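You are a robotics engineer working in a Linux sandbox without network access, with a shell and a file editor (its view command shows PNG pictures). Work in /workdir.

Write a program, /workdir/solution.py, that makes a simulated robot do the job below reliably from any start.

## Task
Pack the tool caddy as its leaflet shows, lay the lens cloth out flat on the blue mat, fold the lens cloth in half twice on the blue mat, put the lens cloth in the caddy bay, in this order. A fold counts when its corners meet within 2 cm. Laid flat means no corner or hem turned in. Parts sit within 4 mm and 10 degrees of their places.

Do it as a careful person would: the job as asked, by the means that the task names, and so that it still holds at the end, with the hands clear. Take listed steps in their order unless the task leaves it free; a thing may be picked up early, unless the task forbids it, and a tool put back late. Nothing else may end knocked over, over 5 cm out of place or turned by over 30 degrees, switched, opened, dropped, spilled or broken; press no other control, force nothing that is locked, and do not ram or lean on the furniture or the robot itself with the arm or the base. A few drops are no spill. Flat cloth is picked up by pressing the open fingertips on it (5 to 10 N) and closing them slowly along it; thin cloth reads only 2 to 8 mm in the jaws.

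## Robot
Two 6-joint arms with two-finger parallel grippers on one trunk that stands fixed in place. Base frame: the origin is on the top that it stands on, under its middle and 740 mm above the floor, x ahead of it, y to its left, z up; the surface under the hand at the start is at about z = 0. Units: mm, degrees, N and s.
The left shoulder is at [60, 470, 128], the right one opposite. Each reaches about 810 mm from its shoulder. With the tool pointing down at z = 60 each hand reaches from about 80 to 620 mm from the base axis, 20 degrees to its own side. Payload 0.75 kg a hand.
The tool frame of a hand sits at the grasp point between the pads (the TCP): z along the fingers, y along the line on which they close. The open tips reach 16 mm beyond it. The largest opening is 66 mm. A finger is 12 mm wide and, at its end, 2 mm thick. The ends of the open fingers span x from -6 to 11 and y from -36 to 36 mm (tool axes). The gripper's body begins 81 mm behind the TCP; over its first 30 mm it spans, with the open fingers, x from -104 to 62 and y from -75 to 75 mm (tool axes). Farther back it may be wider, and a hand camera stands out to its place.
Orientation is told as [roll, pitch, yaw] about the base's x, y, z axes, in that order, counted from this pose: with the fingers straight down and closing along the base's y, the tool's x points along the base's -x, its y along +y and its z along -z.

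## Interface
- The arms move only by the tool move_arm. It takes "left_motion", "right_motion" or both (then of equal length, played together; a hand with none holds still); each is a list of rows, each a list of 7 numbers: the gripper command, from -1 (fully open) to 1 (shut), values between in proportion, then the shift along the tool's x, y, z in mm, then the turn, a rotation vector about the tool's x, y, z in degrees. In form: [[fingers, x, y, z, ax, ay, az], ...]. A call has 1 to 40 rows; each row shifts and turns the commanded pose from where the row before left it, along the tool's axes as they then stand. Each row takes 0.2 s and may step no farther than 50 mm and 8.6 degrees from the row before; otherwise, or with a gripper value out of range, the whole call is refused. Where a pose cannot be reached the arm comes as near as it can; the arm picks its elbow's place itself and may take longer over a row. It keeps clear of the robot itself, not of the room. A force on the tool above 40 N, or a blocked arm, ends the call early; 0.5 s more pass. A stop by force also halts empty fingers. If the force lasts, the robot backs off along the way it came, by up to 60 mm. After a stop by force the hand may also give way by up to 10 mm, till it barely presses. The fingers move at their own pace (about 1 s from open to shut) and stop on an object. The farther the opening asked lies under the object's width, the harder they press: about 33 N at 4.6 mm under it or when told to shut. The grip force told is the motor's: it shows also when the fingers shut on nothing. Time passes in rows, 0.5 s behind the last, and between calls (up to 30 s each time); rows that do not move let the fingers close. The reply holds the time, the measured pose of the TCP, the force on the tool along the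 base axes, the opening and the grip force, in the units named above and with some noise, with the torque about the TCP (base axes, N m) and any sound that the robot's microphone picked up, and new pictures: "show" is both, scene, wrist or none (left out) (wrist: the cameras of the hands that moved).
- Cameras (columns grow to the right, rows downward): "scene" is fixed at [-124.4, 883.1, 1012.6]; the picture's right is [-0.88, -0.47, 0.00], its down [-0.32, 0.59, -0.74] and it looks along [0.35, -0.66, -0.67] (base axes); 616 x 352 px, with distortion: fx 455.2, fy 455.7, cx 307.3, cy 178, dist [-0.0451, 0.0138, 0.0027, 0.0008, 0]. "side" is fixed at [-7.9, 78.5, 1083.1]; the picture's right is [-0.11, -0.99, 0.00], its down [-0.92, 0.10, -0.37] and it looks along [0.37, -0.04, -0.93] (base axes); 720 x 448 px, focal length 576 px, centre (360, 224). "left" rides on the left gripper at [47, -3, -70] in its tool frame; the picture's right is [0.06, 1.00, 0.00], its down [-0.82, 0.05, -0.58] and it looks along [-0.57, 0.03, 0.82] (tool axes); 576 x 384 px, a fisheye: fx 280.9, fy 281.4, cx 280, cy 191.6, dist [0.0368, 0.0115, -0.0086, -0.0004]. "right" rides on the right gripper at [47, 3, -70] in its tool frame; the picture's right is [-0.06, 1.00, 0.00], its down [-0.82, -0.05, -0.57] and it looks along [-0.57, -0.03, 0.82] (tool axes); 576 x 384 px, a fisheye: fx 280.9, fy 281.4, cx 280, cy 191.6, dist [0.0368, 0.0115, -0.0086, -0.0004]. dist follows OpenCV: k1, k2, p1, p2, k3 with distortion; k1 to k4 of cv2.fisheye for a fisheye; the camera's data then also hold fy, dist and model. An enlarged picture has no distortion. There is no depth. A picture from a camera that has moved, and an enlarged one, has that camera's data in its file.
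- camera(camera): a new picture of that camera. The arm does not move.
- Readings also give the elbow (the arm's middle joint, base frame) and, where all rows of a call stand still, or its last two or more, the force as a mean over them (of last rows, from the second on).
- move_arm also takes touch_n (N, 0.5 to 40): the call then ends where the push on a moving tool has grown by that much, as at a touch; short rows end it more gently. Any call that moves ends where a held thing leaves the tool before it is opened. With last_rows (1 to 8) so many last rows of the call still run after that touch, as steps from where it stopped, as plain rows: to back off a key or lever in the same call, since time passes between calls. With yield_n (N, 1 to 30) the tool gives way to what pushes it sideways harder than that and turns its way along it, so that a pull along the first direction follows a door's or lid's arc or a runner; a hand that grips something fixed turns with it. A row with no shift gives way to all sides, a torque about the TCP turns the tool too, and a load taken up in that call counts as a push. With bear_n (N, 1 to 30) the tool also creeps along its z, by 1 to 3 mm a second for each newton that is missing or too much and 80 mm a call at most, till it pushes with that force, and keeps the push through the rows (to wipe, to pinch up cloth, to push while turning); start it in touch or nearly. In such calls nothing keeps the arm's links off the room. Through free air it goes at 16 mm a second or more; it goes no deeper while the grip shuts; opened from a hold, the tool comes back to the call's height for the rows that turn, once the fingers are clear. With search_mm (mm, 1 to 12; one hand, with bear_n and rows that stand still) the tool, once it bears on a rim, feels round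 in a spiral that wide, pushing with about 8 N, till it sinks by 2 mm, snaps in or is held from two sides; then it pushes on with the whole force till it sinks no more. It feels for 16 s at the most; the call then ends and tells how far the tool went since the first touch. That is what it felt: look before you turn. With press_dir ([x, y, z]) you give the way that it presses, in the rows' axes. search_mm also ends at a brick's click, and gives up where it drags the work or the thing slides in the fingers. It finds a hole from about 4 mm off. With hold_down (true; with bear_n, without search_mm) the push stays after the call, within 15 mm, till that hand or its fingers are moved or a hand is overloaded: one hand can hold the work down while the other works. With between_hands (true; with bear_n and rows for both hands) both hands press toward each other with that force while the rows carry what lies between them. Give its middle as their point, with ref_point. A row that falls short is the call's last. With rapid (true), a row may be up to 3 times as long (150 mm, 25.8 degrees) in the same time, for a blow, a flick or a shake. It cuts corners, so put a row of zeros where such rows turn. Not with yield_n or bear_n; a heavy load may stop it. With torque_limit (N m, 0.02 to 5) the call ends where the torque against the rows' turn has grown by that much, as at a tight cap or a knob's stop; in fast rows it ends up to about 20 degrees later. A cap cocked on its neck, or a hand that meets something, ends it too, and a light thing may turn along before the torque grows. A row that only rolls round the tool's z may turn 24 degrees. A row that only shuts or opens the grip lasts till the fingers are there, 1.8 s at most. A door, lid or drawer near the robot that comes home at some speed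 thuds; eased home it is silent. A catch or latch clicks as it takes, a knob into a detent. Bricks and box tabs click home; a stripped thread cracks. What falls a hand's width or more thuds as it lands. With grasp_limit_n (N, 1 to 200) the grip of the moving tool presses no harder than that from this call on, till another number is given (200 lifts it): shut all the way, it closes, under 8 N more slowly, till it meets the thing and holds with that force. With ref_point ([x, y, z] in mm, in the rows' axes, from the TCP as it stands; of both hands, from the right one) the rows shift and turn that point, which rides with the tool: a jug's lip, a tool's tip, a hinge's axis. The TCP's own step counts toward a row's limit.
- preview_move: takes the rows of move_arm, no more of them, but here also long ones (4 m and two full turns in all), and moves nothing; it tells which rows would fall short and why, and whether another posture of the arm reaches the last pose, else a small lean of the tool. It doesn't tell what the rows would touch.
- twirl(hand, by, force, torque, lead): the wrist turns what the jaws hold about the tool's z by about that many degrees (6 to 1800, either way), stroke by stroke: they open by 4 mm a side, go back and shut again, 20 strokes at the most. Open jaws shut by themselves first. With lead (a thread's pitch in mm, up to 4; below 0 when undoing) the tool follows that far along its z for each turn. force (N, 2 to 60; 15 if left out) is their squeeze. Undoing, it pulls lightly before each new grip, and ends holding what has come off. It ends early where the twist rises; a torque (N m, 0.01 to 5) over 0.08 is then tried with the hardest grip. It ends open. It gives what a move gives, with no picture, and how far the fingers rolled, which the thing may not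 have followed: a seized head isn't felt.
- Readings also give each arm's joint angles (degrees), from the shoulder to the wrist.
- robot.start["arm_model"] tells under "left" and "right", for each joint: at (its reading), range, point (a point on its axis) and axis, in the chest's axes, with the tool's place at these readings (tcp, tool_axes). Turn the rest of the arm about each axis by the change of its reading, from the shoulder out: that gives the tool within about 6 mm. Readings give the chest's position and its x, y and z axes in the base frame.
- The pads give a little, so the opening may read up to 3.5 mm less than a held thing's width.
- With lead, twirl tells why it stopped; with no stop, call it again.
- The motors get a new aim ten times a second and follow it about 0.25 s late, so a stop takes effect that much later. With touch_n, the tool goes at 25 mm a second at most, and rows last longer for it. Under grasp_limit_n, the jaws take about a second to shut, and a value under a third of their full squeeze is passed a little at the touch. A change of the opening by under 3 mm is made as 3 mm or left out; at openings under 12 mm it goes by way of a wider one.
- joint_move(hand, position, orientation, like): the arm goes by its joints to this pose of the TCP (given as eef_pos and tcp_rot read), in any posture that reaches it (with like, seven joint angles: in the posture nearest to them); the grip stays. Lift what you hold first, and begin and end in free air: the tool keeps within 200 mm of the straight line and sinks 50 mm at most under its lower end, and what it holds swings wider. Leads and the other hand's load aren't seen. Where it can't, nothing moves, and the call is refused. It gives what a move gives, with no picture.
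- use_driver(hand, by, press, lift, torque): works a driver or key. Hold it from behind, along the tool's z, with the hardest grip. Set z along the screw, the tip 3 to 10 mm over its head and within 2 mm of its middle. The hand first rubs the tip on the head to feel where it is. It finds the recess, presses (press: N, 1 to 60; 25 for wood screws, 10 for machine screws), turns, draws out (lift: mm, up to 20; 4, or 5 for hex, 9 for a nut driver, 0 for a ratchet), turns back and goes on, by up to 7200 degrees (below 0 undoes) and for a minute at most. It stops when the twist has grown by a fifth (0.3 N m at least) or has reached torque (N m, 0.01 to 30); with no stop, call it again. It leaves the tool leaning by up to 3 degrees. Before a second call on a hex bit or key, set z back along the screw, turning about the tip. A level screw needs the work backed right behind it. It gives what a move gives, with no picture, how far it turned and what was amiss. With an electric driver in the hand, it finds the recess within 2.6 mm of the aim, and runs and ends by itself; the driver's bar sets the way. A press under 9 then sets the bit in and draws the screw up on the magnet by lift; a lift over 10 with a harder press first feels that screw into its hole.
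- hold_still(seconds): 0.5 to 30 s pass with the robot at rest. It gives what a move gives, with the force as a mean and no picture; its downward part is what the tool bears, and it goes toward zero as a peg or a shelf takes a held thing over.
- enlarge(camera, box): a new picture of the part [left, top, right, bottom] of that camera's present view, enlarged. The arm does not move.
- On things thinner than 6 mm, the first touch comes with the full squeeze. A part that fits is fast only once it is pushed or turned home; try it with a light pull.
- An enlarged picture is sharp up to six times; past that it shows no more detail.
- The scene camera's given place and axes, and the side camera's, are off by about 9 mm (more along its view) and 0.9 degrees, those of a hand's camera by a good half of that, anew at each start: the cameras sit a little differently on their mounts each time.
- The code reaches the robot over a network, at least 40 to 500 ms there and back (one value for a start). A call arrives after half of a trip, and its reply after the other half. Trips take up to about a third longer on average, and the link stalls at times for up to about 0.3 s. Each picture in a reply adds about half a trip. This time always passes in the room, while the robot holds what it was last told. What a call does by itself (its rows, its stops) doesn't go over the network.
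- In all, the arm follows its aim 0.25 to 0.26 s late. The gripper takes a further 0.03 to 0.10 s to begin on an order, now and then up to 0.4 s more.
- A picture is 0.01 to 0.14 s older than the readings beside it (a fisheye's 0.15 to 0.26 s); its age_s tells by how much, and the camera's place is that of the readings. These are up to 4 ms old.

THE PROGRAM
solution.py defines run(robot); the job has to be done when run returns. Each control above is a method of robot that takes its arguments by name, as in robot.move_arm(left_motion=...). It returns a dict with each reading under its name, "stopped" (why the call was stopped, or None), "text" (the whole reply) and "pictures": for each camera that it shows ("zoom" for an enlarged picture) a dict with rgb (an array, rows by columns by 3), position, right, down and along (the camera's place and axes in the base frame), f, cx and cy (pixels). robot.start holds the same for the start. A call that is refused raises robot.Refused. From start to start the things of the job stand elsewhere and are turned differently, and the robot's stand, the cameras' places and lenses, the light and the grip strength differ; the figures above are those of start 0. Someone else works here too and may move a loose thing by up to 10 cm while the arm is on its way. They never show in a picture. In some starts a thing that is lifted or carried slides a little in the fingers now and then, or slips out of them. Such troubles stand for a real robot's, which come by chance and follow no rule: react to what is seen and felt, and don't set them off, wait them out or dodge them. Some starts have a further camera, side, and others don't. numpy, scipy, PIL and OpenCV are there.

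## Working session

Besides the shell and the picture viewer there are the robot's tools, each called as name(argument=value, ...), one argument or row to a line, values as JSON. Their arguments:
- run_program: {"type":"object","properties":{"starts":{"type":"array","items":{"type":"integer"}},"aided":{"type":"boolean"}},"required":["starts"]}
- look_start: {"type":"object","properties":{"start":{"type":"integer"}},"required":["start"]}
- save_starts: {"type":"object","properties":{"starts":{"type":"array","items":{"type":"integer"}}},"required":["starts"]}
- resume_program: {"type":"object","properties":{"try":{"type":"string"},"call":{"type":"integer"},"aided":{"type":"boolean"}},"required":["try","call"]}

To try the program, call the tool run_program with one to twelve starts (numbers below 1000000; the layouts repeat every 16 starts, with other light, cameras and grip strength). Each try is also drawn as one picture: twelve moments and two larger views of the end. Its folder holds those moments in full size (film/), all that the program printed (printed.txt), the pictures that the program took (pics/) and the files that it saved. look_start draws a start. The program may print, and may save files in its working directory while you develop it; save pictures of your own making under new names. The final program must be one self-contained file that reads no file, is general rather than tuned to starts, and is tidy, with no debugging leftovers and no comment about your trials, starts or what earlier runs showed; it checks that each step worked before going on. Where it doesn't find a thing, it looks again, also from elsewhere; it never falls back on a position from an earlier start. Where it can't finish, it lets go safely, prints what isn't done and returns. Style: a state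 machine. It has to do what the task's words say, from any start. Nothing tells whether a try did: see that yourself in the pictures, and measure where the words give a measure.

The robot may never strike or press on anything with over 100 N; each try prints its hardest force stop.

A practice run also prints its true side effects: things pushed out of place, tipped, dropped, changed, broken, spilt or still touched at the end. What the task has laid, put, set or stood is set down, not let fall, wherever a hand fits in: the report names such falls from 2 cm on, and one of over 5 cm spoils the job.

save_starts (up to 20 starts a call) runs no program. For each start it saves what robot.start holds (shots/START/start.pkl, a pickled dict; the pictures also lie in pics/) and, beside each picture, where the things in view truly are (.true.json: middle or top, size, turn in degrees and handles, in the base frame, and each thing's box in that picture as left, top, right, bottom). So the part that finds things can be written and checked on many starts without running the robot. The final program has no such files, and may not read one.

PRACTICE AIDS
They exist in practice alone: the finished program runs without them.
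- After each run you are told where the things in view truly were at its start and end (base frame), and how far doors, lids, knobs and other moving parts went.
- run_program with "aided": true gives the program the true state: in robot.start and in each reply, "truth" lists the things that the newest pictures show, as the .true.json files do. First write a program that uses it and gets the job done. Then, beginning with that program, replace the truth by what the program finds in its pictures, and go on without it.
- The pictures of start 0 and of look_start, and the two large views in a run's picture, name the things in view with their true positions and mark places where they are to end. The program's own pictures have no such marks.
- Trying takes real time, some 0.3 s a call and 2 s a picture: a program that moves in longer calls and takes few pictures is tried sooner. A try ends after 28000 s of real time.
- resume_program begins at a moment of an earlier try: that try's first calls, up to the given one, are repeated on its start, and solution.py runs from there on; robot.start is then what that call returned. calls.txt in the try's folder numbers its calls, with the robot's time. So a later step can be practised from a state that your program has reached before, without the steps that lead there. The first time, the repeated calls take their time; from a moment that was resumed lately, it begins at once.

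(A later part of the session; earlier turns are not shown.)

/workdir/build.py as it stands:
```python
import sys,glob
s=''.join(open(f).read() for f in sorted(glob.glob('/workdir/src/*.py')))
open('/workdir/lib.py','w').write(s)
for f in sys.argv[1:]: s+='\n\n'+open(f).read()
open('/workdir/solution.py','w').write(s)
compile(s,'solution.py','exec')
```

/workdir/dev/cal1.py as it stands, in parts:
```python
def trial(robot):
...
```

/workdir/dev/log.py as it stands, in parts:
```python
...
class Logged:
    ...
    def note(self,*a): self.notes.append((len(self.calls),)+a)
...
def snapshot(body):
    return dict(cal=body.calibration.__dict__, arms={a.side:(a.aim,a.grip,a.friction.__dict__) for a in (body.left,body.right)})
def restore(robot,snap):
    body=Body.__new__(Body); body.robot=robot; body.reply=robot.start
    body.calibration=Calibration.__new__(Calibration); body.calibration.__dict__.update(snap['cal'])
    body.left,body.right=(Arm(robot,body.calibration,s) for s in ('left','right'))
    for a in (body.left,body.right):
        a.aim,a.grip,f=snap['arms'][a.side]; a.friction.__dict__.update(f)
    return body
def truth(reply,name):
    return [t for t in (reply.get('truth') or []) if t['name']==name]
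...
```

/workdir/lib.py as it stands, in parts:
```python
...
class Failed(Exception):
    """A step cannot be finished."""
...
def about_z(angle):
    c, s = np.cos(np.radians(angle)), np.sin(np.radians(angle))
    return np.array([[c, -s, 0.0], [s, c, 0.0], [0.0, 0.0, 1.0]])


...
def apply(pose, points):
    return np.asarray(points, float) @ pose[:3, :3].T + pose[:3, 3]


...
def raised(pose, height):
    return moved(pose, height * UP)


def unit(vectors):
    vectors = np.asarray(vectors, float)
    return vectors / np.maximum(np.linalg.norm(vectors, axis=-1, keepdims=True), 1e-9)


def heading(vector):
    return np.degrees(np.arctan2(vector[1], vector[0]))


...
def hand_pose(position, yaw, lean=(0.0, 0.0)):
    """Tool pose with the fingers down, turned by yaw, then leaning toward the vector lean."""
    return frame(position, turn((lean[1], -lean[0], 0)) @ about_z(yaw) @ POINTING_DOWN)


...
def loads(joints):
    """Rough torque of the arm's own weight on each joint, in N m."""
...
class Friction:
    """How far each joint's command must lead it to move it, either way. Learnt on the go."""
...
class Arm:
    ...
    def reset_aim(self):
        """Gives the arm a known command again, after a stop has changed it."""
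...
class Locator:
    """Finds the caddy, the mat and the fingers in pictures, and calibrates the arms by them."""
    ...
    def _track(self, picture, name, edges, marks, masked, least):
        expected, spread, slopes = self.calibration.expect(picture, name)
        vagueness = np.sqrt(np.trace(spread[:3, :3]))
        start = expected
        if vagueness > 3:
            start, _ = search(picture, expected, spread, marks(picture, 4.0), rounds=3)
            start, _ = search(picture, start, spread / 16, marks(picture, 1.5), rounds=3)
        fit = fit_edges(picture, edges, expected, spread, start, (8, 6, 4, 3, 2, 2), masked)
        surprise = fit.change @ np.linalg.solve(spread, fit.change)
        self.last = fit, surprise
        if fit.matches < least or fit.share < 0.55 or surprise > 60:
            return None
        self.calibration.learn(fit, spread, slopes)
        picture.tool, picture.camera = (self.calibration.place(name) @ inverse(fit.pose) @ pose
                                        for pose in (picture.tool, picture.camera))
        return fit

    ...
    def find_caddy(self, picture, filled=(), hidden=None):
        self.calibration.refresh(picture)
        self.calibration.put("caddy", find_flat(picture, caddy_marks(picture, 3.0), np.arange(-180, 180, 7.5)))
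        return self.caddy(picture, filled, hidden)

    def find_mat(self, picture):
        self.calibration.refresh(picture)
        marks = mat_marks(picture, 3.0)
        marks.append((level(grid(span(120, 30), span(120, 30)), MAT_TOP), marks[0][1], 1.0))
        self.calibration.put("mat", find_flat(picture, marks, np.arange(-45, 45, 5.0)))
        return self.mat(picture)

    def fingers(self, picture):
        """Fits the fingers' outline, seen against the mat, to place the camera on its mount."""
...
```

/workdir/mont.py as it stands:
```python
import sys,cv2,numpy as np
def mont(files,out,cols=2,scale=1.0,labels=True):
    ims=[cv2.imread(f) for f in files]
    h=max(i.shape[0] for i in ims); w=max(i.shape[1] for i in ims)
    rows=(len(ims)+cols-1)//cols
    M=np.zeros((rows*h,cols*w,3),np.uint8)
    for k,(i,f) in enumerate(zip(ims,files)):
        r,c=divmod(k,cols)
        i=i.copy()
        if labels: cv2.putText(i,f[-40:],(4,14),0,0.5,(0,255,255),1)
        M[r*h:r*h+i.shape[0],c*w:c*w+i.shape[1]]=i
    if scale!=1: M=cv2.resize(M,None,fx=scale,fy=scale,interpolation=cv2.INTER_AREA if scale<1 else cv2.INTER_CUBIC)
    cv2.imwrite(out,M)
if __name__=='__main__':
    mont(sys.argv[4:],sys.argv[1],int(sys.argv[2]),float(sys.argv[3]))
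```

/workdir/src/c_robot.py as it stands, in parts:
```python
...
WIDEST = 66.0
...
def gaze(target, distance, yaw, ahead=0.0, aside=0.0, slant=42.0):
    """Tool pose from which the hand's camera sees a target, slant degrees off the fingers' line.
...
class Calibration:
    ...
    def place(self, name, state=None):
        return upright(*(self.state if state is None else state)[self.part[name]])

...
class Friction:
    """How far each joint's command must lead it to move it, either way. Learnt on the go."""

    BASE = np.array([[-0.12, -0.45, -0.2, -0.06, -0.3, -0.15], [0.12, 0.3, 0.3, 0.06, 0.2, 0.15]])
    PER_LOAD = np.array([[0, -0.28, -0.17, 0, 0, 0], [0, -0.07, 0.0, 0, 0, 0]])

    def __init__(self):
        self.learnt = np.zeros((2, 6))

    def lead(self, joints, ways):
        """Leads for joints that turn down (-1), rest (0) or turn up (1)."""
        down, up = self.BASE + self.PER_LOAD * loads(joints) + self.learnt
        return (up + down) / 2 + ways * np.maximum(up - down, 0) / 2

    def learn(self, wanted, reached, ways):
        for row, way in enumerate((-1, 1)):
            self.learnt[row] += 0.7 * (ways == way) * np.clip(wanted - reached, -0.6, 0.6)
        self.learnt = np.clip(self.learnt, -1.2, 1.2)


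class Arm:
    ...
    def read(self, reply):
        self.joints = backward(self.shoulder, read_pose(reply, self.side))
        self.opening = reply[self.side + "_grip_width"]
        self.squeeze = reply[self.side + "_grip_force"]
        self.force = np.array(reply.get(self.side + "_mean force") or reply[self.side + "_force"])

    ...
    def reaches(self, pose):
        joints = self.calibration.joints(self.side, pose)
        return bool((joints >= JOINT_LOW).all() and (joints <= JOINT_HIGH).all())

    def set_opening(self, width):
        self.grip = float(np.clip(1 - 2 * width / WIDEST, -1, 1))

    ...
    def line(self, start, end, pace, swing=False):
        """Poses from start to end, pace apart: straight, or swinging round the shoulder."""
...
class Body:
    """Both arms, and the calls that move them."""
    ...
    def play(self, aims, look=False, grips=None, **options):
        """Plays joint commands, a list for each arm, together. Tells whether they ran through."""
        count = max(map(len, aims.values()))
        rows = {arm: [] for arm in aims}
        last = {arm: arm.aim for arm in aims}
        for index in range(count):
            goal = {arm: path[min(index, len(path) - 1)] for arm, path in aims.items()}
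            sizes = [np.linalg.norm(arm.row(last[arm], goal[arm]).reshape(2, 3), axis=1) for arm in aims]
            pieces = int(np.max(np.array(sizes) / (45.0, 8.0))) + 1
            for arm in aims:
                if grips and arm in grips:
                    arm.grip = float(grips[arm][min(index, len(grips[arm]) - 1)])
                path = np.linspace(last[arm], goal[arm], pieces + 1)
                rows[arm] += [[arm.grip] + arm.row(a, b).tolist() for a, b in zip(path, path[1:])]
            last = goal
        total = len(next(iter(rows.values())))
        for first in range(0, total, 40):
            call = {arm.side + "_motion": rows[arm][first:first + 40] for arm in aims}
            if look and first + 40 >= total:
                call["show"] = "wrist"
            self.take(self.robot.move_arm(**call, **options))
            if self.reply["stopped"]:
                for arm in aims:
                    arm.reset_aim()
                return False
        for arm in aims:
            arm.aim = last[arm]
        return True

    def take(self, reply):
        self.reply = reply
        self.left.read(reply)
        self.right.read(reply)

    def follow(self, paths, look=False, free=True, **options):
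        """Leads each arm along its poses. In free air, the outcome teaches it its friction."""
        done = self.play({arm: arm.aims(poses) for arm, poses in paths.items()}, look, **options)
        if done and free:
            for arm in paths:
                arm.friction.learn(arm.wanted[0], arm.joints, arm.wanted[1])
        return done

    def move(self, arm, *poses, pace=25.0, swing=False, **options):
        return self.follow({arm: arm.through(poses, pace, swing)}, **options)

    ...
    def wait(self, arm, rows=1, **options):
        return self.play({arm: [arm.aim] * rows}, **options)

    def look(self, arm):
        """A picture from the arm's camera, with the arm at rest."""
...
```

View /workdir/runs/006_start2/film.png

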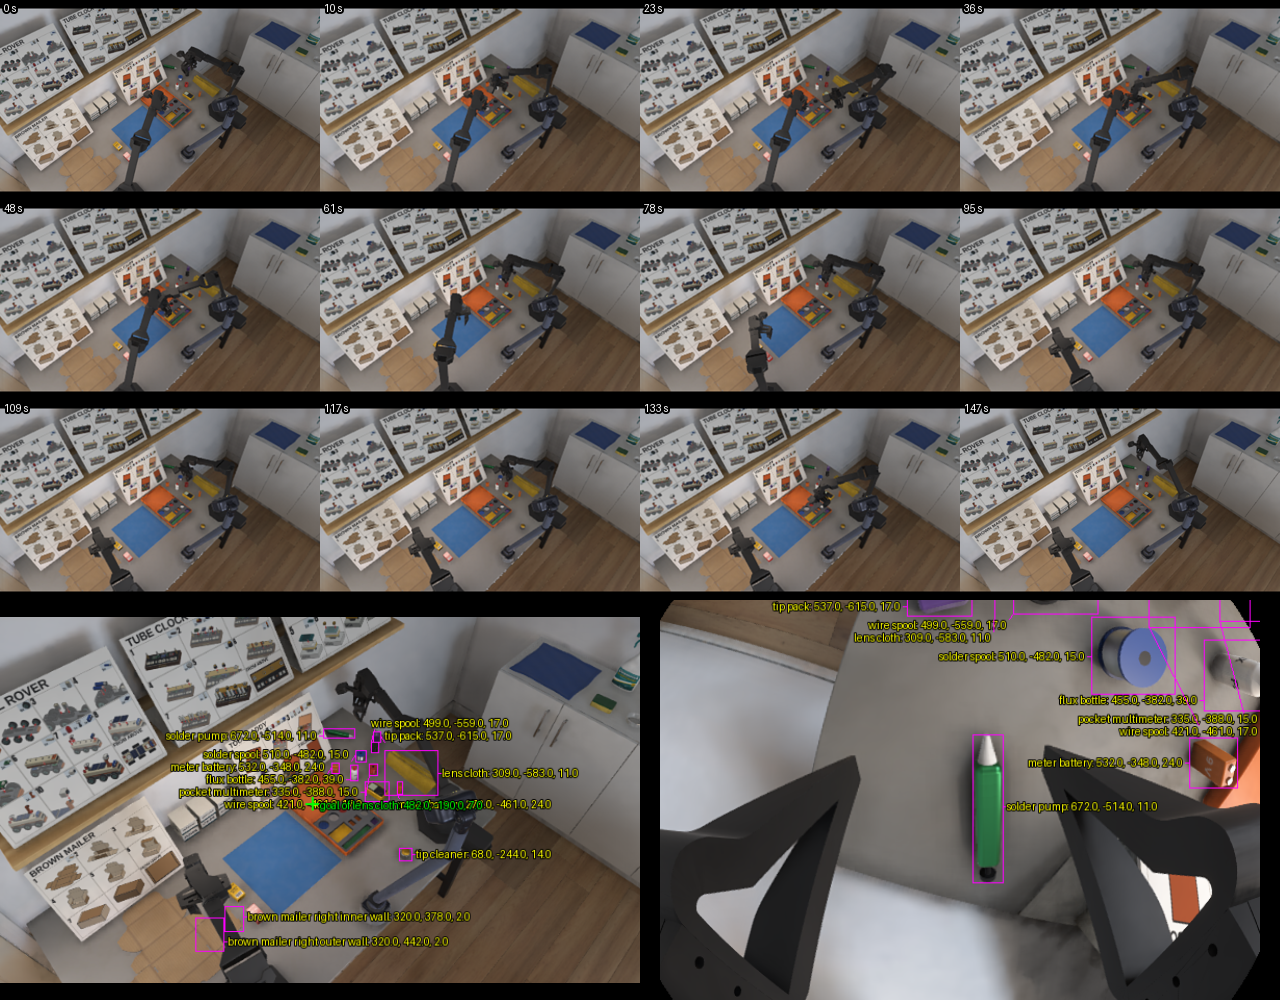

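```bash
cd /workdir
python3 - <<'E'
import pickle,numpy as np,glob
np.set_printoptions(suppress=True,precision=2,linewidth=200)
o=[]
for f in sorted(glob.glob('shots/*/start.pkl')):
    s=pickle.load(open(f,'rb')); o.append((f.split('/')[1],np.round(s['left_eef_pos']).astype(int).tolist(),np.round(s['right_eef_pos']).astype(int).tolist(),round(s['left_tcp_rot'][2]),round(s['right_tcp_rot'][2])))
for x in o: print(*x)
E
cat > fric2.py <<'E'
from lib import *
import pickle,sys,glob
np.set_printoptions(suppress=True,precision=2,linewidth=200)
for run in sys.argv[1:]:
    st,calls,notes=pickle.load(open(run+'/log.pkl','rb'))
    prev={'left':np.zeros((2,6)),'right':np.zeros((2,6))}
    D=[]
    for n in notes:
        if n[1]!='move': continue
        _,_,side,before,(wanted,ways),reached,aim,learnt=n
        fr=Friction(); fr.learnt=prev[side]; prev[side]=learnt
        lead=fr.lead(wanted,ways)
        if side=='right': D.append((wanted-before,ways,lead+wanted-reached,loads(wanted),wanted-reached,reached-before))
    D=np.array(D)
    print(run)
    for j in range(6):
        for big in (1,0):
          s=f' joint {j} big {big}'
          for w in (-1,1):
            m=(D[:,1,j]==w)&((np.abs(D[:,0,j])>0.8) if big else (np.abs(D[:,0,j])<0.5)&(np.abs(D[:,5,j])>0.03))
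            y=D[m,2,j]; x=D[m,3,j]
            if m.sum()<4: continue
            A=np.c_[np.ones(len(x)),x] if j in(1,2,3,4) else np.ones((len(x),1))
            c=np.linalg.lstsq(A,y,rcond=None)[0]
            s+=f' | way {w} n {m.sum()} c {c} sd {np.std(y-A@c):.3f} load {x.min():.1f}..{x.max():.1f} err sd {np.sqrt(np.mean(D[m,4,j]**2)):.3f}'
          print(s)
E
python3 fric2.py runs/006_start0 runs/006_start1
```

```text
0 [397, 469, 296] [290, -302, 302] 0 0
1 [396, 470, 241] [314, -352, 246] 0 0
10 [396, 470, 233] [356, -402, 238] 0 0
100 [290, -9, 214] [266, -374, 255] 0 0
1001 [396, 470, 205] [316, -470, 304] 0 0
11 [396, 470, 282] [370, -474, 287] 0 0
12 [290, -9, 213] [348, -466, 295] 0 0
13 [396, 470, 259] [400, -416, 263] 0 0
14 [396, 470, 272] [350, -433, 277] 0 0
15 [396, 470, 205] [395, -470, 204] 0 0
16 [396, 469, 233] [330, -432, 238] 0 0
17 [397, 470, 277] [271, -403, 283] 0 0
18 [290, 0, 214] [249, -367, 324] 0 0
19 [290, -3, 214] [381, -396, 284] 0 0
2 [290, -4, 214] [381, -410, 243] 0 0
20 [396, 469, 247] [392, -457, 250] 0 0
20002 [396, 470, 287] [357, -371, 292] 0 0
21 [290, -2, 213] [285, -344, 290] 0 0
22 [290, 0, 213] [290, -338, 257] 0 0
23 [396, 470, 205] [396, -470, 205] 0 0
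24 [396, 470, 244] [330, -449, 248] 0 0
25 [396, 470, 234] [282, -374, 239] 0 0
26 [290, -8, 214] [312, -457, 276] 0 0
27 [396, 470, 244] [368, -459, 249] 0 0
28 [397, 471, 284] [283, -343, 289] 0 0
29 [396, 470, 205] [313, -466, 308] 0 0
3 [396, 470, 252] [343, -488, 258] 0 0
30 [396, 470, 242] [321, -487, 248] 0 0
300003 [397, 470, 280] [303, -446, 284] 0 0
31 [396, 470, 204] [395, -470, 204] 0 0
4 [290, -8, 214] [286, -306, 338] 0 0
5 [397, 470, 264] [294, -421, 269] 0 0
6 [290, -2, 212] [276, -388, 332] 0 0
7 [290, -11, 211] [396, -470, 211] 0 0
8 [396, 471, 205] [280, -311, 341] 0 0
9 [395, 470, 205] [258, -330, 339] 0 0
runs/006_start0
 joint 0 big 1 | way -1 n 11 c [-0.06] sd 0.122 load 0.0..0.0 err sd 0.178 | way 1 n 10 c [0.11] sd 0.141 load 0.0..0.0 err sd 0.153
 joint 0 big 0 | way -1 n 13 c [-0.] sd 0.104 load 0.0..0.0 err sd 0.102 | way 1 n 16 c [0.06] sd 0.115 load 0.0..0.0 err sd 0.119
 joint 1 big 1 | way -1 n 8 c [-0.79 -0.24] sd 0.111 load 1.8..6.2 err sd 0.108 | way 1 n 25 c [-0.88  0.19] sd 0.833 load 1.9..9.5 err sd 1.007
 joint 1 big 0 | way -1 n 15 c [-0.79 -0.25] sd 0.088 load 1.9..8.0 err sd 0.155 | way 1 n 16 c [ 0.31 -0.07] sd 0.098 load 2.3..8.0 err sd 0.159
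 joint 2 big 1 | way -1 n 15 c [-1.03 -0.24] sd 2.474 load 3.2..3.5 err sd 2.497 | way 1 n 20 c [ 3.04 -0.92] sd 0.152 load 3.2..3.5 err sd 0.191
 joint 2 big 0 | way -1 n 11 c [ 0.82 -0.5 ] sd 0.158 load 3.2..3.5 err sd 0.263 | way 1 n 17 c [ 0.47 -0.14] sd 0.140 load 3.2..3.5 err sd 0.127
 joint 3 big 1 | way 1 n 4 c [0.31 0.33] sd 0.045 load -0.3..-0.0 err sd 0.097
 joint 3 big 0 | way -1 n 13 c [-0.21 -7.25] sd 0.090 load -0.0..-0.0 err sd 0.140 | way 1 n 27 c [ 0.08 -2.6 ] sd 0.087 load -0.0..-0.0 err sd 0.098
 joint 4 big 1 | way -1 n 15 c [-0.11 -0.  ] sd 0.148 load -0.2..0.1 err sd 0.157 | way 1 n 19 c [0.81 3.58] sd 1.063 load -0.2..0.0 err sd 1.068
 joint 4 big 0 | way -1 n 21 c [  0.13 -14.09] sd 0.124 load 0.0..0.0 err sd 0.142 | way 1 n 14 c [ 0.33 -0.85] sd 0.106 load 0.0..0.0 err sd 0.160
 joint 5 big 1 | way -1 n 12 c [-0.03] sd 0.152 load 0.0..0.0 err sd 0.151 | way 1 n 10 c [0.08] sd 0.163 load 0.0..0.0 err sd 0.200
 joint 5 big 0 | way -1 n 18 c [0.02] sd 0.147 load 0.0..0.0 err sd 0.168 | way 1 n 16 c [0.05] sd 0.155 load 0.0..0.0 err sd 0.129
runs/006_start1
 joint 0 big 1 | way -1 n 11 c [-0.11] sd 0.224 load 0.0..0.0 err sd 0.267 | way 1 n 15 c [0.19] sd 0.143 load 0.0..0.0 err sd 0.183
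 joint 0 big 0 | way -1 n 23 c [-0.09] sd 0.139 load 0.0..0.0 err sd 0.105 | way 1 n 26 c [0.24] sd 0.133 load 0.0..0.0 err sd 0.086
 joint 1 big 1 | way -1 n 11 c [-0.78 -0.24] sd 0.160 load 1.5..7.7 err sd 0.253 | way 1 n 30 c [ 0.48 -0.11] sd 0.226 load 1.6..8.4 err sd 0.216
 joint 1 big 0 | way -1 n 13 c [-0.57 -0.25] sd 0.080 load 1.9..7.7 err sd 0.177 | way 1 n 18 c [ 0.14 -0.04] sd 0.070 load 1.9..7.1 err sd 0.114
 joint 2 big 1 | way -1 n 14 c [ 9.86 -3.07] sd 0.504 load 3.2..3.5 err sd 0.587 | way 1 n 27 c [-1.24  0.5 ] sd 0.221 load 3.0..3.5 err sd 0.298
 joint 2 big 0 | way -1 n 23 c [ 0.55 -0.34] sd 0.175 load 3.2..3.4 err sd 0.278 | way 1 n 18 c [ 1.3  -0.32] sd 0.180 load 3.2..3.4 err sd 0.224
 joint 3 big 1 | way -1 n 5 c [-0.09 -0.5 ] sd 0.105 load -0.0..0.3 err sd 0.154 | way 1 n 4 c [0.35 0.  ] sd 0.094 load -0.3..-0.0 err sd 0.143
 joint 3 big 0 | way -1 n 26 c [ -0.33 -21.25] sd 0.140 load -0.0..-0.0 err sd 0.137 | way 1 n 31 c [ 0.14 -0.68] sd 0.091 load -0.0..-0.0 err sd 0.106
 joint 4 big 1 | way -1 n 20 c [-0.52 -0.77] sd 0.212 load -0.2..0.0 err sd 0.247 | way 1 n 22 c [-0.07  0.52] sd 0.327 load -0.2..0.0 err sd 0.321
 joint 4 big 0 | way -1 n 17 c [ 0.14 51.68] sd 0.110 load -0.0..-0.0 err sd 0.160 | way 1 n 26 c [  1.36 146.08] sd 0.159 load -0.0..-0.0 err sd 0.247
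 joint 5 big 1 | way -1 n 16 c [-0.19] sd 0.318 load 0.0..0.0 err sd 0.289 | way 1 n 12 c [0.26] sd 0.172 load 0.0..0.0 err sd 0.236
 joint 5 big 0 | way -1 n 28 c [-0.05] sd 0.213 load 0.0..0.0 err sd 0.199 | way 1 n 25 c [0.25] sd 0.155 load 0.0..0.0 err sd 0.164
```

```bash
cd /workdir && cat > fric3.py <<'E'
from lib import *
import pickle,sys,glob
np.set_printoptions(suppress=True,precision=2,linewidth=200)
st,calls,notes=pickle.load(open(sys.argv[1]+'/log.pkl','rb'))
prev={'left':np.zeros((2,6)),'right':np.zeros((2,6))}
k=0
for n in notes:
    if n[1]!='move': continue
    c,_,side,before,(wanted,ways),reached,aim,learnt=n
    fr=Friction(); fr.learnt=prev[side]; prev[side]=learnt
    lead=fr.lead(wanted,ways)
    if side=='right' and c>26:
        k+=1
        if k>42: break
        print(c,*[f'| {wanted[j]+lead[j]-before[j]:6.2f} {reached[j]-before[j]:6.2f} {wanted[j]+lead[j]-reached[j]:5.2f} {aim[j]-reached[j]:5.2f}' for j in (0,1,2,4,5)])
E
python3 fric3.py runs/006_start0
```

```text
27 |  28.94  28.76  0.19  0.03 |  45.51  45.90 -0.39 -2.05 | -50.64 -49.53 -1.11 -0.09 |   4.32   3.71  0.62  0.04 | -29.14 -29.09 -0.05 -0.01
28 |   0.30   0.07  0.23  0.02 |  -3.25  -0.65 -2.60 -1.15 |   7.75   8.06 -0.30 -1.11 |  -7.84  -7.85  0.01  0.49 |  -0.09  -0.05 -0.03  0.02
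29 |   0.29   0.07  0.22 -0.02 |   0.30   0.52 -0.22 -1.64 |  -1.92  -0.78 -1.14 -0.45 |   0.98   0.46  0.52  0.13 |   0.03  -0.10  0.13  0.13
30 |  -0.01   0.02 -0.03 -0.03 |  -3.06  -0.21 -2.85 -1.58 |   0.24   0.31 -0.07 -0.61 |  -0.25  -0.11 -0.14  0.18 |   0.18   0.03  0.15  0.10
31 |  -0.03  -0.02 -0.02 -0.02 |  -3.00  -0.08 -2.92 -1.57 |   0.02  -0.04  0.05 -0.53 |  -0.18  -0.08 -0.10  0.24 |   0.22  -0.02  0.24  0.16
32 |  -0.02   0.01 -0.03 -0.03 |  -3.02  -0.22 -2.81 -1.41 |   0.17  -0.06  0.23 -0.41 |   0.25   0.37 -0.12 -0.12 |   0.32   0.03  0.28  0.16
33 | -10.91 -11.06  0.15  0.39 | -42.94 -41.35 -1.59 -0.66 |  50.61  50.56  0.06 -0.65 |  -8.54  -8.88  0.34 -0.00 | -23.92 -23.89 -0.03  0.12
34 |   0.67   0.55  0.11  0.02 |   2.79   2.70  0.09 -0.83 |   5.33   5.27  0.06 -0.60 |  -8.22  -8.00 -0.22  0.04 |   0.11   0.13 -0.02 -0.02
35 |  -0.07  -0.17  0.10  0.16 |  -1.75  -0.10 -1.66 -0.77 |  -0.61  -0.06 -0.55 -0.55 |  -0.30  -0.52  0.22  0.51 |  -0.16  -0.30  0.13  0.28
36 |   0.21   0.05  0.16  0.13 |  -0.78   0.01 -0.79 -0.79 |  -0.55  -0.07 -0.48 -0.48 |   0.81   0.58  0.24  0.08 |   0.42   0.13  0.29  0.20
37 |   0.13   0.00  0.13  0.13 |  -0.79  -0.01 -0.78 -0.78 |   0.17   0.05  0.12 -0.53 |  -0.07  -0.04 -0.04  0.06 |   0.21  -0.10  0.31  0.31
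38 |   0.13  -0.00  0.13  0.13 |  -0.78  -0.04 -0.74 -0.74 |   0.15   0.21 -0.06 -0.73 |  -0.13  -0.03 -0.10  0.04 |   0.41  -0.02  0.43  0.33
39 | -11.66 -11.54 -0.12 -0.08 | -21.19 -19.97 -1.22 -0.54 |   9.95  10.13 -0.18 -0.81 |  10.28   9.71  0.57  0.39 | 121.12 120.98  0.14 -0.02
40 |  -0.19  -0.16 -0.03  0.07 |   2.71   2.54  0.16 -0.57 |   5.75   5.71  0.04 -0.51 |  -8.42  -8.27 -0.16  0.12 |  -0.16  -0.18  0.02  0.09
41 |   0.08  -0.18  0.26  0.26 |  -1.31  -0.06 -1.25 -0.54 |   0.16   0.05  0.11 -0.50 |  -0.22  -0.07 -0.15  0.16 |  -0.02  -0.22  0.20  0.29
42 |   0.36   0.45 -0.09 -0.19 |  -0.56  -0.01 -0.55 -0.55 |   0.19   0.24 -0.05 -0.71 |   0.16  -0.07  0.23  0.23 |   0.37   0.49 -0.11 -0.14
43 |  -0.29  -0.31  0.02  0.03 |  -0.55   0.07 -0.62 -0.62 |  -1.36  -0.76 -0.60  0.01 |   0.54   0.42  0.12 -0.19 |  -0.26  -0.32  0.07  0.07
44 |   0.05   0.28 -0.23 -0.23 |  -1.33  -0.05 -1.28 -0.57 |   0.62   0.44  0.17 -0.22 |  -0.50  -0.42 -0.09  0.10 |   0.07   0.30 -0.24 -0.24
45 |   4.94   4.82  0.12  0.12 |  28.47  28.61 -0.14 -1.21 | -37.37 -36.66 -0.71 -0.23 |   8.39   8.19  0.20  0.03 | -26.02 -26.08  0.06  0.06
46 |   0.23   0.24 -0.01 -0.01 |   1.98   2.07 -0.09 -1.14 |   5.33   5.39 -0.06 -0.48 |  -7.42  -7.35 -0.07  0.08 |   0.05  -0.02  0.07  0.07
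47 |  -0.01   0.04 -0.05 -0.05 |  -1.14   0.02 -1.15 -1.15 |  -0.90  -0.27 -0.63 -0.27 |   0.10   0.16 -0.06 -0.06 |   0.07   0.03  0.04  0.04
48 |  -0.05  -0.01 -0.04 -0.04 |  -1.15  -0.00 -1.15 -1.15 |   0.09   0.11 -0.02 -0.35 |  -0.21  -0.10 -0.11  0.04 |   0.04  -0.02  0.05  0.05
49 |  -0.04  -0.01 -0.03 -0.03 |  -1.15  -0.00 -1.15 -1.15 |  -0.36  -0.04 -0.32 -0.32 |   0.03   0.04 -0.01 -0.01 |   0.05  -0.01  0.06  0.06
50 |  -0.03   0.00 -0.03 -0.03 |  -1.15  -0.05 -1.09 -1.09 |  -0.32   0.06 -0.37 -0.37 |  -0.16  -0.23  0.06  0.21 |   0.06  -0.01  0.07  0.07
51 | -37.74 -37.84  0.10  0.10 |  14.16  14.23 -0.07 -1.29 | -30.92 -29.49 -1.42 -1.08 |  16.43  15.74  0.68  0.59 |  -3.79  -4.03  0.24  0.24
52 |   0.17   0.11  0.07  0.07 |   1.20   1.19  0.01 -1.27 |   5.13   5.38 -0.26 -0.80 |  -6.55  -6.41 -0.14  0.12 |   0.29   0.28  0.01  0.01
53 |   0.08   0.02  0.06  0.06 |   0.09   0.27 -0.17 -1.50 |  -1.34  -0.39 -0.95 -0.49 |  -0.25  -0.04 -0.22  0.10 |  -0.03  -0.00 -0.03 -0.03
54 |   0.06  -0.02  0.08  0.08 |  -2.82  -0.33 -2.49 -1.22 |  -0.03   0.00 -0.03 -0.44 |  -0.30  -0.25 -0.05  0.31 |  -0.07  -0.03 -0.05 -0.05
55 |   0.08   0.09 -0.01 -0.01 |   0.06   0.12 -0.06 -1.27 |   0.08   0.03  0.05 -0.41 |   0.68   0.37  0.30 -0.01 |  -0.08   0.02 -0.10 -0.10
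56 |  -0.01   0.04 -0.05 -0.05 |  -0.02   0.08 -0.10 -1.33 |   0.13   0.18 -0.05 -0.56 |  -0.32  -0.21 -0.11  0.12 |  -0.14   0.01 -0.15 -0.15
57 |   4.68   4.59  0.09  0.09 | -45.97 -44.53 -1.45 -0.72 |  45.32  45.47 -0.14 -0.63 |  -0.30  -0.89  0.59  0.35 | -141.60 -141.48 -0.12 -0.12
58 |   0.19   0.11  0.08  0.07 |   2.38   2.37  0.01 -0.81 |   5.79   5.70  0.08 -0.35 |  -8.28  -8.16 -0.11  0.20 |  -0.14  -0.33  0.19  0.19
59 |   0.08   0.09 -0.02 -0.02 |  -1.63  -0.01 -1.61 -0.87 |   0.22   0.01  0.21 -0.29 |   0.20   0.10  0.10  0.10 |   0.29   0.09  0.20  0.20
60 |  -0.04  -0.21  0.17  0.20 |  -1.75  -0.26 -1.50 -0.68 |   0.34   0.24  0.10 -0.47 |  -0.22  -0.19 -0.02  0.29 |   0.26   0.05  0.21  0.21
61 |   0.25  -0.00  0.25  0.25 |   0.13  -0.05  0.18 -0.61 |  -1.03   0.00 -1.03 -0.49 |   0.61   0.15  0.47  0.18 |   0.26   0.10  0.16  0.15
62 |   0.33   0.40 -0.07 -0.10 |   0.26   0.06  0.20 -0.64 |  -1.07  -0.10 -0.97 -0.41 |  -0.11   0.03 -0.14  0.12 |   0.16   0.38 -0.22 -0.22
63 |  32.33  32.58 -0.25 -0.25 |   3.14   3.13  0.01 -0.89 |  -9.57  -8.76 -0.81 -0.25 |   5.87   5.56  0.31  0.01 | 136.77 137.05 -0.28 -0.30
64 |  -0.30  -0.34  0.03  0.03 |   2.61   2.63 -0.02 -0.88 |   5.89   5.61  0.28 -0.19 |  -8.59  -8.14 -0.45 -0.21 |  -0.45  -0.50  0.05  0.05
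65 |   0.06   0.01  0.05  0.05 |  -1.73  -0.34 -1.39 -0.56 |   0.40   0.41 -0.01 -0.54 |  -0.69  -0.57 -0.11  0.24 |   0.07   0.08 -0.00 -0.00
66 |   0.08  -0.07  0.15  0.15 |   0.28   0.00  0.28 -0.46 |  -1.08  -0.03 -1.05 -0.60 |   0.60   0.31  0.29  0.02 |  -0.00  -0.07  0.07  0.07
67 |   0.20   0.12  0.08  0.08 |   0.47   0.38  0.09 -0.74 |  -1.20  -0.56 -0.64 -0.11 |  -0.25   0.03 -0.29 -0.04 |   0.07   0.13 -0.06 -0.06
68 |   0.09   0.05  0.04  0.04 |  -1.58   0.07 -1.65 -0.85 |   0.41   0.21  0.20 -0.20 |  -0.36  -0.04 -0.32 -0.04 |  -0.09   0.28 -0.37 -0.37
```

```bash
cd /workdir && python3 - <<'E'
p='src/c_robot.py'; s=open(p).read()
s=s.replace("""    BASE = np.array([[-0.12, -0.45, -0.2, -0.06, -0.3, -0.15], [0.12, 0.3, 0.3, 0.06, 0.2, 0.15]])
    PER_LOAD = np.array([[0, -0.28, -0.17, 0, 0, 0], [0, -0.07, 0.0, 0, 0, 0]])
""","""    BASE = np.array([[-0.11, -0.68, -0.2, -0.1, -0.22, -0.1], [0.11, 0.26, 0.08, 0.1, 0.24, 0.1]])
    PER_LOAD = np.array([[0, -0.25, -0.18, 0, 0, 0], [0, -0.07, 0.0, 0, 0, 0]])
""")
s=s.replace("0.7 * (ways == way) * np.clip(wanted - reached, -0.6, 0.6)","0.2 * (ways == way) * np.clip(wanted - reached, -0.4, 0.4)")
s=s.replace("""            if self.reply["stopped"]:
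                for arm in aims:""","""            if self.reply["stopped"] or "out of reach" in self.reply["text"]:
                for arm in aims:""")
open(p,'w').write(s)
p='src/d_fixtures.py'; s=open(p).read()
s=s.replace("fit.share < 0.55","fit.share < 0.65")
open(p,'w').write(s)
E
cat > src/e_workplace.py <<'E'


# ---------------------------------------------------------------- getting ready

class Workplace(Body):
    """The robot at its table: it finds caddy and mat there, and calibrates its arms by them."""

    TRAVEL = 130.0          # the tool passes over everything on the table at this height
    CADDY_VIEWS = ((260, 100, -10, 10), (260, -20, -10, -10), (260, 60, 5, -15), (220, 140, -25, 0),
                   (220, -60, -20, 0), (200, 10, -25, 15))
    MAT_VIEWS = ((380, -40, -20, 0), (330, -100, -15, 10), (330, 20, -15, -10), (300, -60, 0, -15),
                 (300, -140, -25, 0))

    def __init__(self, robot):
        super().__init__(robot)
        self.locator = Locator(self.calibration)

    @property
    def caddy(self):
        return self.calibration.place("caddy")

    @property
    def mat(self):
        return self.calibration.place("mat")

    def travel(self, arm, pose, look=False, pace=40.0, height=TRAVEL):
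        """Swings the hand to a pose, over the things on the table."""
        ends = [raised(end, max(0.0, height - end[2, 3])) for end in (arm.pose, pose)]
        path = arm.line(arm.pose, ends[0], pace / 2) + arm.line(*ends, pace, swing=True)
        return self.follow({arm: path + arm.line(ends[1], pose, pace / 2)}, look)

    def park(self, arm):
        self.travel(arm, hand_pose(arm.shoulder * (1, 0.92, 0) + (240, 0, 210), 0))

    def view(self, arm, pose):
        self.travel(arm, pose, look=True, height=min(self.TRAVEL, max(pose[2, 3], arm.pose[2, 3])))
        return self.look(arm)

    def views(self, arm, poses):
        """Pictures from those of the poses that the arm reaches."""
        return (self.view(arm, pose) for pose in poses if arm.reaches(pose))

    def calibrate_right(self):
        arm = self.right
        sweep = [gaze((330, y, 20), 400, yaw, -15) for y, yaw in ((-140, 50), (-20, 70), (-330, 15), (-140, 100))]
        if not any(self.locator.find_caddy(picture) for picture in self.views(arm, sweep)):
            raise Failed("the caddy was not found")
        pockets = apply(self.caddy, (-85, 0, 20))
        fits = [self.locator.caddy(picture)
                for picture in self.views(arm, [gaze(pockets, *view) for view in self.CADDY_VIEWS])]
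        sweep = [gaze((370, y, 0), 420, yaw, -5) for y, yaw in ((140, 70), (200, 90), (40, 50))]
        if not any(self.locator.find_mat(picture) for picture in self.views(arm, sweep)):
            raise Failed("the mat was not found")
        for picture in self.views(arm, [gaze(self.mat[:3, 3], 330, 50, -10)]):
            self.locator.mat(picture)
        if sum(map(bool, fits)) < 3 or not self.find_fingers(arm):
            raise Failed("the right arm could not be calibrated")

    def calibrate_left(self):
        poses = [gaze(self.mat[:3, 3], *view) for view in self.MAT_VIEWS]
        fits = [self.locator.mat(picture) for picture in self.views(self.left, poses)]
        if sum(map(bool, fits)) < 3 or not self.find_fingers(self.left):
            raise Failed("the left arm could not be calibrated")

    def find_fingers(self, arm):
        """Looks at the fingers against the mat."""
        bearing = heading(self.mat[:3, 3] - arm.shoulder)
        spot = self.mat[:3, 3] - about_z(bearing) @ (60, 0, 0)
        poses = [gaze(spot, 200, bearing, ahead, slant=34) for ahead in range(0, 31, 5)]
        pose = next(filter(arm.reaches, poses), poses[-1])
        fits = []
        for width in (24, WIDEST):
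            arm.set_opening(width)
            self.travel(arm, pose, height=pose[2, 3])
            self.wait(arm, 4, look=True)
            fits.append(self.locator.fingers(self.look(arm)))
        return any(fits)

    def get_ready(self):
        for arm in (self.left, self.right):
            arm.reset_aim()
        self.park(self.left)
        self.calibrate_right()
        self.park(self.right)
        self.calibrate_left()
        self.park(self.left)
E
python3 - <<'E'
p='/workdir/dev/log.py'; s=open(p).read()
s=s.replace("body=Body.__new__(Body); body.robot=robot; body.reply=robot.start","body=Workplace.__new__(Workplace); body.robot=robot; body.reply=robot.start")
s=s.replace("    return body\n","    body.locator=Locator(body.calibration)\n    return body\n")
s=s.replace("def truth(reply","""def snap(body,tag=''):
    body.robot.note('snap',pickle.dumps(snapshot(body))); print('snap',tag,'at',len(body.robot.calls))
def begin(robot):
    if 'SNAP' in globals(): return restore(robot,pickle.loads(base64.b64decode(SNAP)))
    w=Workplace(robot); w.get_ready(); snap(w); return w
def shot(w,box=None,cam='side'):
    r=w.robot.enlarge(camera=cam,box=box) if box else w.robot.camera(camera=cam)
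    c=truth(r,'lens cloth')
    if c: print('   [%d] cloth'%len(w.robot.calls),c[0]['own_corners'],c[0]['lies_open'],c[0]['top_z'])
    return c[0] if c else None
def truth(reply""")
open(p,'w').write(s)
E
cat > build.py <<'E'
import sys,glob,pickle,base64
s=''.join(open(f).read() for f in sorted(glob.glob('/workdir/src/*.py')))
open('/workdir/lib.py','w').write(s)
for f in sys.argv[1:]:
    if '@' in f:   # run@call : embed the snapshot taken at that call
        run,call=f.split('@'); notes=pickle.load(open(f'/workdir/runs/{run}/log.pkl','rb'))[2]
        blob=[n[2] for n in notes if n[1]=='snap' and n[0]==int(call)][-1]
        s+='\n\nSNAP=%r\n'%base64.b64encode(blob)
    else: s+='\n\n'+open(f).read()
open('/workdir/solution.py','w').write(s)
compile(s,'solution.py','exec')
E
cat > dev/cl1.py <<'E'
def trial(robot):
    w=begin(robot); R=w.right
    c=truth(robot.start,'lens cloth')[0]; mid=np.array(c['centre']); C=np.array(c['own_corners'])
    for v in [(330,0,-25,0),(230,90,-20,0),(230,-90,-20,0),(200,0,0,0),(220,160,0,0)]:
        P=gaze(mid,*v)
        if R.reaches(P): w.view(R,P)
    snap(w)
    hem=(C[0]+C[3])/2; inward=unit((C[1]+C[2])/2-hem)
    spot=hem+12*inward; spot[2]=0
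    yaw=heading(inward)+90
    R.set_opening(44)
    w.travel(R,hand_pose(spot+(0,0,70),yaw),look=True); w.look(R)
    w.move(R,hand_pose(spot+(0,0,22),yaw),pace=10,look=True)
    r=robot.move_arm(right_motion=[[R.grip,0,0,0,0,0,0]]*8,bear_n=6); w.take(r); print(R.pose[:3,3],R.force,r['text'].split('\n')[-3:])
    r=robot.move_arm(right_motion=[[g,0,0,0,0,0,0] for g in np.linspace(R.grip,1,12)]+[[1,0,0,0,0,0,0]]*2,bear_n=6,show='wrist'); w.take(r); R.grip=1.0
    print(R.pose[:3,3],R.force,R.opening,R.squeeze)
    r=robot.move_arm(right_motion=[[1,0,0,-8,0,0,0]]*5,show='wrist'); w.take(r); R.reset_aim(); print(R.pose[:3,3],R.opening)
    shot(w,[400,100,720,300])
    w.move(R,hand_pose(spot+(0,0,150),yaw),pace=12,look=True); shot(w,[400,100,720,300]); print(R.opening)
    w.move(R,hand_pose(spot+(0,0,300),yaw),pace=12,look=True); shot(w,[400,100,720,300]); print(R.opening); shot(w,[230,40,500,220],'scene')
    snap(w)
E
python3 build.py dev/log.py dev/cl1.py
```

```text
(no output)
```

run_program(
  starts=[0],
  aided=true,
)

```text
start 0: the program ran to its end; ended at 175 s after 43 calls; force stops 0; side effects: sc cloth is still touched; picture: runs/007_start0/film.png
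truly, at the start (base frame, mm): solder pump middle [511.0, -397.0, 11.0], turned 91.0 degrees; tip pack middle [489.0, -264.0, 17.0], turned 170.0 degrees; pocket multimeter middle [224.0, -276.0, 15.0], turned -86.0 degrees; meter battery middle [436.0, -285.0, 24.0], turned -5.0 degrees; meter battery middle [322.0, -268.0, 24.0], turned 44.0 degrees; flux bottle middle [621.0, -468.0, 39.0], turned 178.0 degrees; solder spool middle [91.0, -232.0, 15.0], turned -4.0 degrees; tip cleaner middle [152.0, -346.0, 14.0], turned 83.0 degrees; wire spool middle [394.0, -521.0, 17.0], turned -64.0 degrees; wire spool middle [547.0, -254.0, 17.0], turned -142.0 degrees; lens cloth middle [325.0, -440.0, 11.0], its own corners [[203.0, -391.0, 1.0], [212.0, -504.0, 1.0], [451.0, -471.0, 1.0], [439.0, -394.0, 1.0]], 42% lying open; blue mat top [370.0, 190.0, 2.0], turned -90.0 degrees; caddy bay top [482.0, -90.0, 7.0], turned -90.0 degrees; diode box middle [380.0, 395.0, 11.0], turned -86.0 degrees; brown mailer right inner wall middle [320.0, 478.0, 2.0], turned to 0.0 degrees (shut 90.0, open 0.0); brown mailer right back ear middle [402.0, 551.0, 2.0], turned to 0.0 degrees (shut 90.0, open 0.0)
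truly, at the end (base frame, mm): solder pump middle [511.0, -397.0, 11.0], turned 91.0 degrees; tip pack middle [489.0, -264.0, 17.0], turned 170.0 degrees; pocket multimeter middle [224.0, -276.0, 15.0], turned -86.0 degrees; meter battery middle [436.0, -285.0, 24.0], turned -5.0 degrees; meter battery middle [322.0, -268.0, 24.0], turned 44.0 degrees; flux bottle middle [621.0, -468.0, 39.0], turned 178.0 degrees; solder spool middle [91.0, -232.0, 15.0], turned -4.0 degrees; tip cleaner middle [152.0, -346.0, 14.0], turned 83.0 degrees; wire spool middle [394.0, -521.0, 17.0], turned -64.0 degrees; wire spool middle [547.0, -254.0, 17.0], turned -142.0 degrees; lens cloth middle [321.0, -405.0, 185.0], its own corners [[234.0, -384.0, 236.0], [289.0, -446.0, 63.0], [380.0, -437.0, 70.0], [303.0, -377.0, 208.0]], 17% lying open; blue mat top [370.0, 190.0, 2.0], turned -90.0 degrees; caddy bay top [482.0, -90.0, 7.0], turned -90.0 degrees; relay box middle [270.0, 395.0, 11.0], turned -90.0 degrees; brown mailer right inner wall middle [320.0, 478.0, 2.0], turned to 0.0 degrees (shut 90.0, open 0.0); diode box middle [380.0, 395.0, 11.0], turned -86.0 degrees
truly, parts that move: brown mailer right inner wall turns from 90 (shut) to 0 (open) degrees: 0 at the start, 0 to 0 on the way, 0 at the end; brown mailer right back ear turns from 90 (shut) to 0 (open) degrees: 0 at the start, 0 to 0 on the way, 0 at the end
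snap  at 26
snap  at 31
[ 328.56 -402.83   17.56] [-0.72 -0.46  6.9 ] ["right joints allow a turn about the tool's z of: [160.0, -180.0]", 'chest position: [0.0, 0.1, 128.0]', 'chest axes: [[1.0, 0.0, 0.0002], [0.0, 1.0, -0.0002], [-0.0002, 0.0002, 1.0]]']
[ 327.02 -403.43   17.62] [-0.14 -0.73  8.68] 8.4 9.6
[ 319.9  -406.17   47.05] 1.9
   [38] cloth [[236.0, -339.0, 17.0], [211.0, -501.0, 1.0], [451.0, -474.0, 3.0], [401.0, -351.0, 1.0]] 0.51 42.0
   [40] cloth [[243.0, -369.0, 83.0], [213.0, -470.0, 1.0], [453.0, -476.0, 3.0], [306.0, -385.0, 58.0]] 0.4 143.0
1.9
   [42] cloth [[237.0, -380.0, 234.0], [284.0, -443.0, 63.0], [376.0, -440.0, 70.0], [304.0, -377.0, 207.0]] 0.17 293.0
1.9
   [43] cloth [[234.0, -383.0, 235.0], [290.0, -447.0, 63.0], [380.0, -439.0, 70.0], [303.0, -377.0, 208.0]] 0.17 293.0
snap  at 43
```

```bash
cd /workdir; ls runs/007_start0/pics | grep png | tr '\n' ' '; P=runs/007_start0/pics; python3 mont.py tmp/a.png 3 0.8 $P/028_right.png $P/029_right.png $P/030_right.png $P/032_right.png $P/033_right.png $P/035_right.png $P/036_right.png $P/039_right.png $P/041_right.png;  python3 mont.py tmp/b.png 2 0.8 $P/038_zoom.png $P/040_zoom.png $P/042_zoom.png $P/043_zoom.png
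```

```text
000_left.png 000_right.png 000_scene.png 000_side.png 004_right.png 006_right.png 007_right.png 009_right.png 011_right.png 012_right.png 014_right.png 015_right.png 018_right.png 021_right.png 024_left.png 025_left.png 027_left.png 029_left.png 031_left.png 034_left.png 036_left.png 039_right.png 041_right.png 043_right.png 045_right.png 046_right.png 048_right.png 050_right.png 052_right.png 054_right.png 056_zoom.png 057_right.png 058_zoom.png 059_right.png 061_zoom.png 062_zoom.png [ WARN:0@0.008] global loadsave.cpp:275 findDecoder imread_('runs/007_start0/pics/028_right.png'): can't open/read file: check file path/integrity
[ WARN:0@0.008] global loadsave.cpp:275 findDecoder imread_('runs/007_start0/pics/029_right.png'): can't open/read file: check file path/integrity
[ WARN:0@0.008] global loadsave.cpp:275 findDecoder imread_('runs/007_start0/pics/030_right.png'): can't open/read file: check file path/integrity
[ WARN:0@0.008] global loadsave.cpp:275 findDecoder imread_('runs/007_start0/pics/032_right.png'): can't open/read file: check file path/integrity
[ WARN:0@0.008] global loadsave.cpp:275 findDecoder imread_('runs/007_start0/pics/033_right.png'): can't open/read file: check file path/integrity
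[ WARN:0@0.008] global loadsave.cpp:275 findDecoder imread_('runs/007_start0/pics/035_right.png'): can't open/read file: check file path/integrity
[ WARN:0@0.008] global loadsave.cpp:275 findDecoder imread_('runs/007_start0/pics/036_right.png'): can't open/read file: check file path/integrity
Traceback (most recent call last):
  File "/workdir/mont.py", line 15, in <module>
    mont(sys.argv[4:],sys.argv[1],int(sys.argv[2]),float(sys.argv[3]))
    ~~~~^^^^^^^^^^^^^^^^^^^^^^^^^^^^^^^^^^^^^^^^^^^^^^^^^^^^^^^^^^^^^^
  File "/workdir/mont.py", line 4, in mont
    h=max(i.shape[0] for i in ims); w=max(i.shape[1] for i in ims)
  File "/workdir/mont.py", line 4, in <genexpr>
    h=max(i.shape[0] for i in ims); w=max(i.shape[1] for i in ims)
          ^^^^^^^
AttributeError: 'NoneType' object has no attribute 'shape'
[ WARN:0@0.006] global loadsave.cpp:275 findDecoder imread_('runs/007_start0/pics/038_zoom.png'): can't open/read file: check file path/integrity
[ WARN:0@0.006] global loadsave.cpp:275 findDecoder imread_('runs/007_start0/pics/040_zoom.png'): can't open/read file: check file path/integrity
[ WARN:0@0.006] global loadsave.cpp:275 findDecoder imread_('runs/007_start0/pics/042_zoom.png'): can't open/read file: check file path/integrity
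[ WARN:0@0.006] global loadsave.cpp:275 findDecoder imread_('runs/007_start0/pics/043_zoom.png'): can't open/read file: check file path/integrity
Traceback (most recent call last):
  File "/workdir/mont.py", line 15, in <module>
    mont(sys.argv[4:],sys.argv[1],int(sys.argv[2]),float(sys.argv[3]))
    ~~~~^^^^^^^^^^^^^^^^^^^^^^^^^^^^^^^^^^^^^^^^^^^^^^^^^^^^^^^^^^^^^^
  File "/workdir/mont.py", line 4, in mont
    h=max(i.shape[0] for i in ims); w=max(i.shape[1] for i in ims)
  File "/workdir/mont.py", line 4, in <genexpr>
    h=max(i.shape[0] for i in ims); w=max(i.shape[1] for i in ims)
          ^^^^^^^
AttributeError: 'NoneType' object has no attribute 'shape'
```

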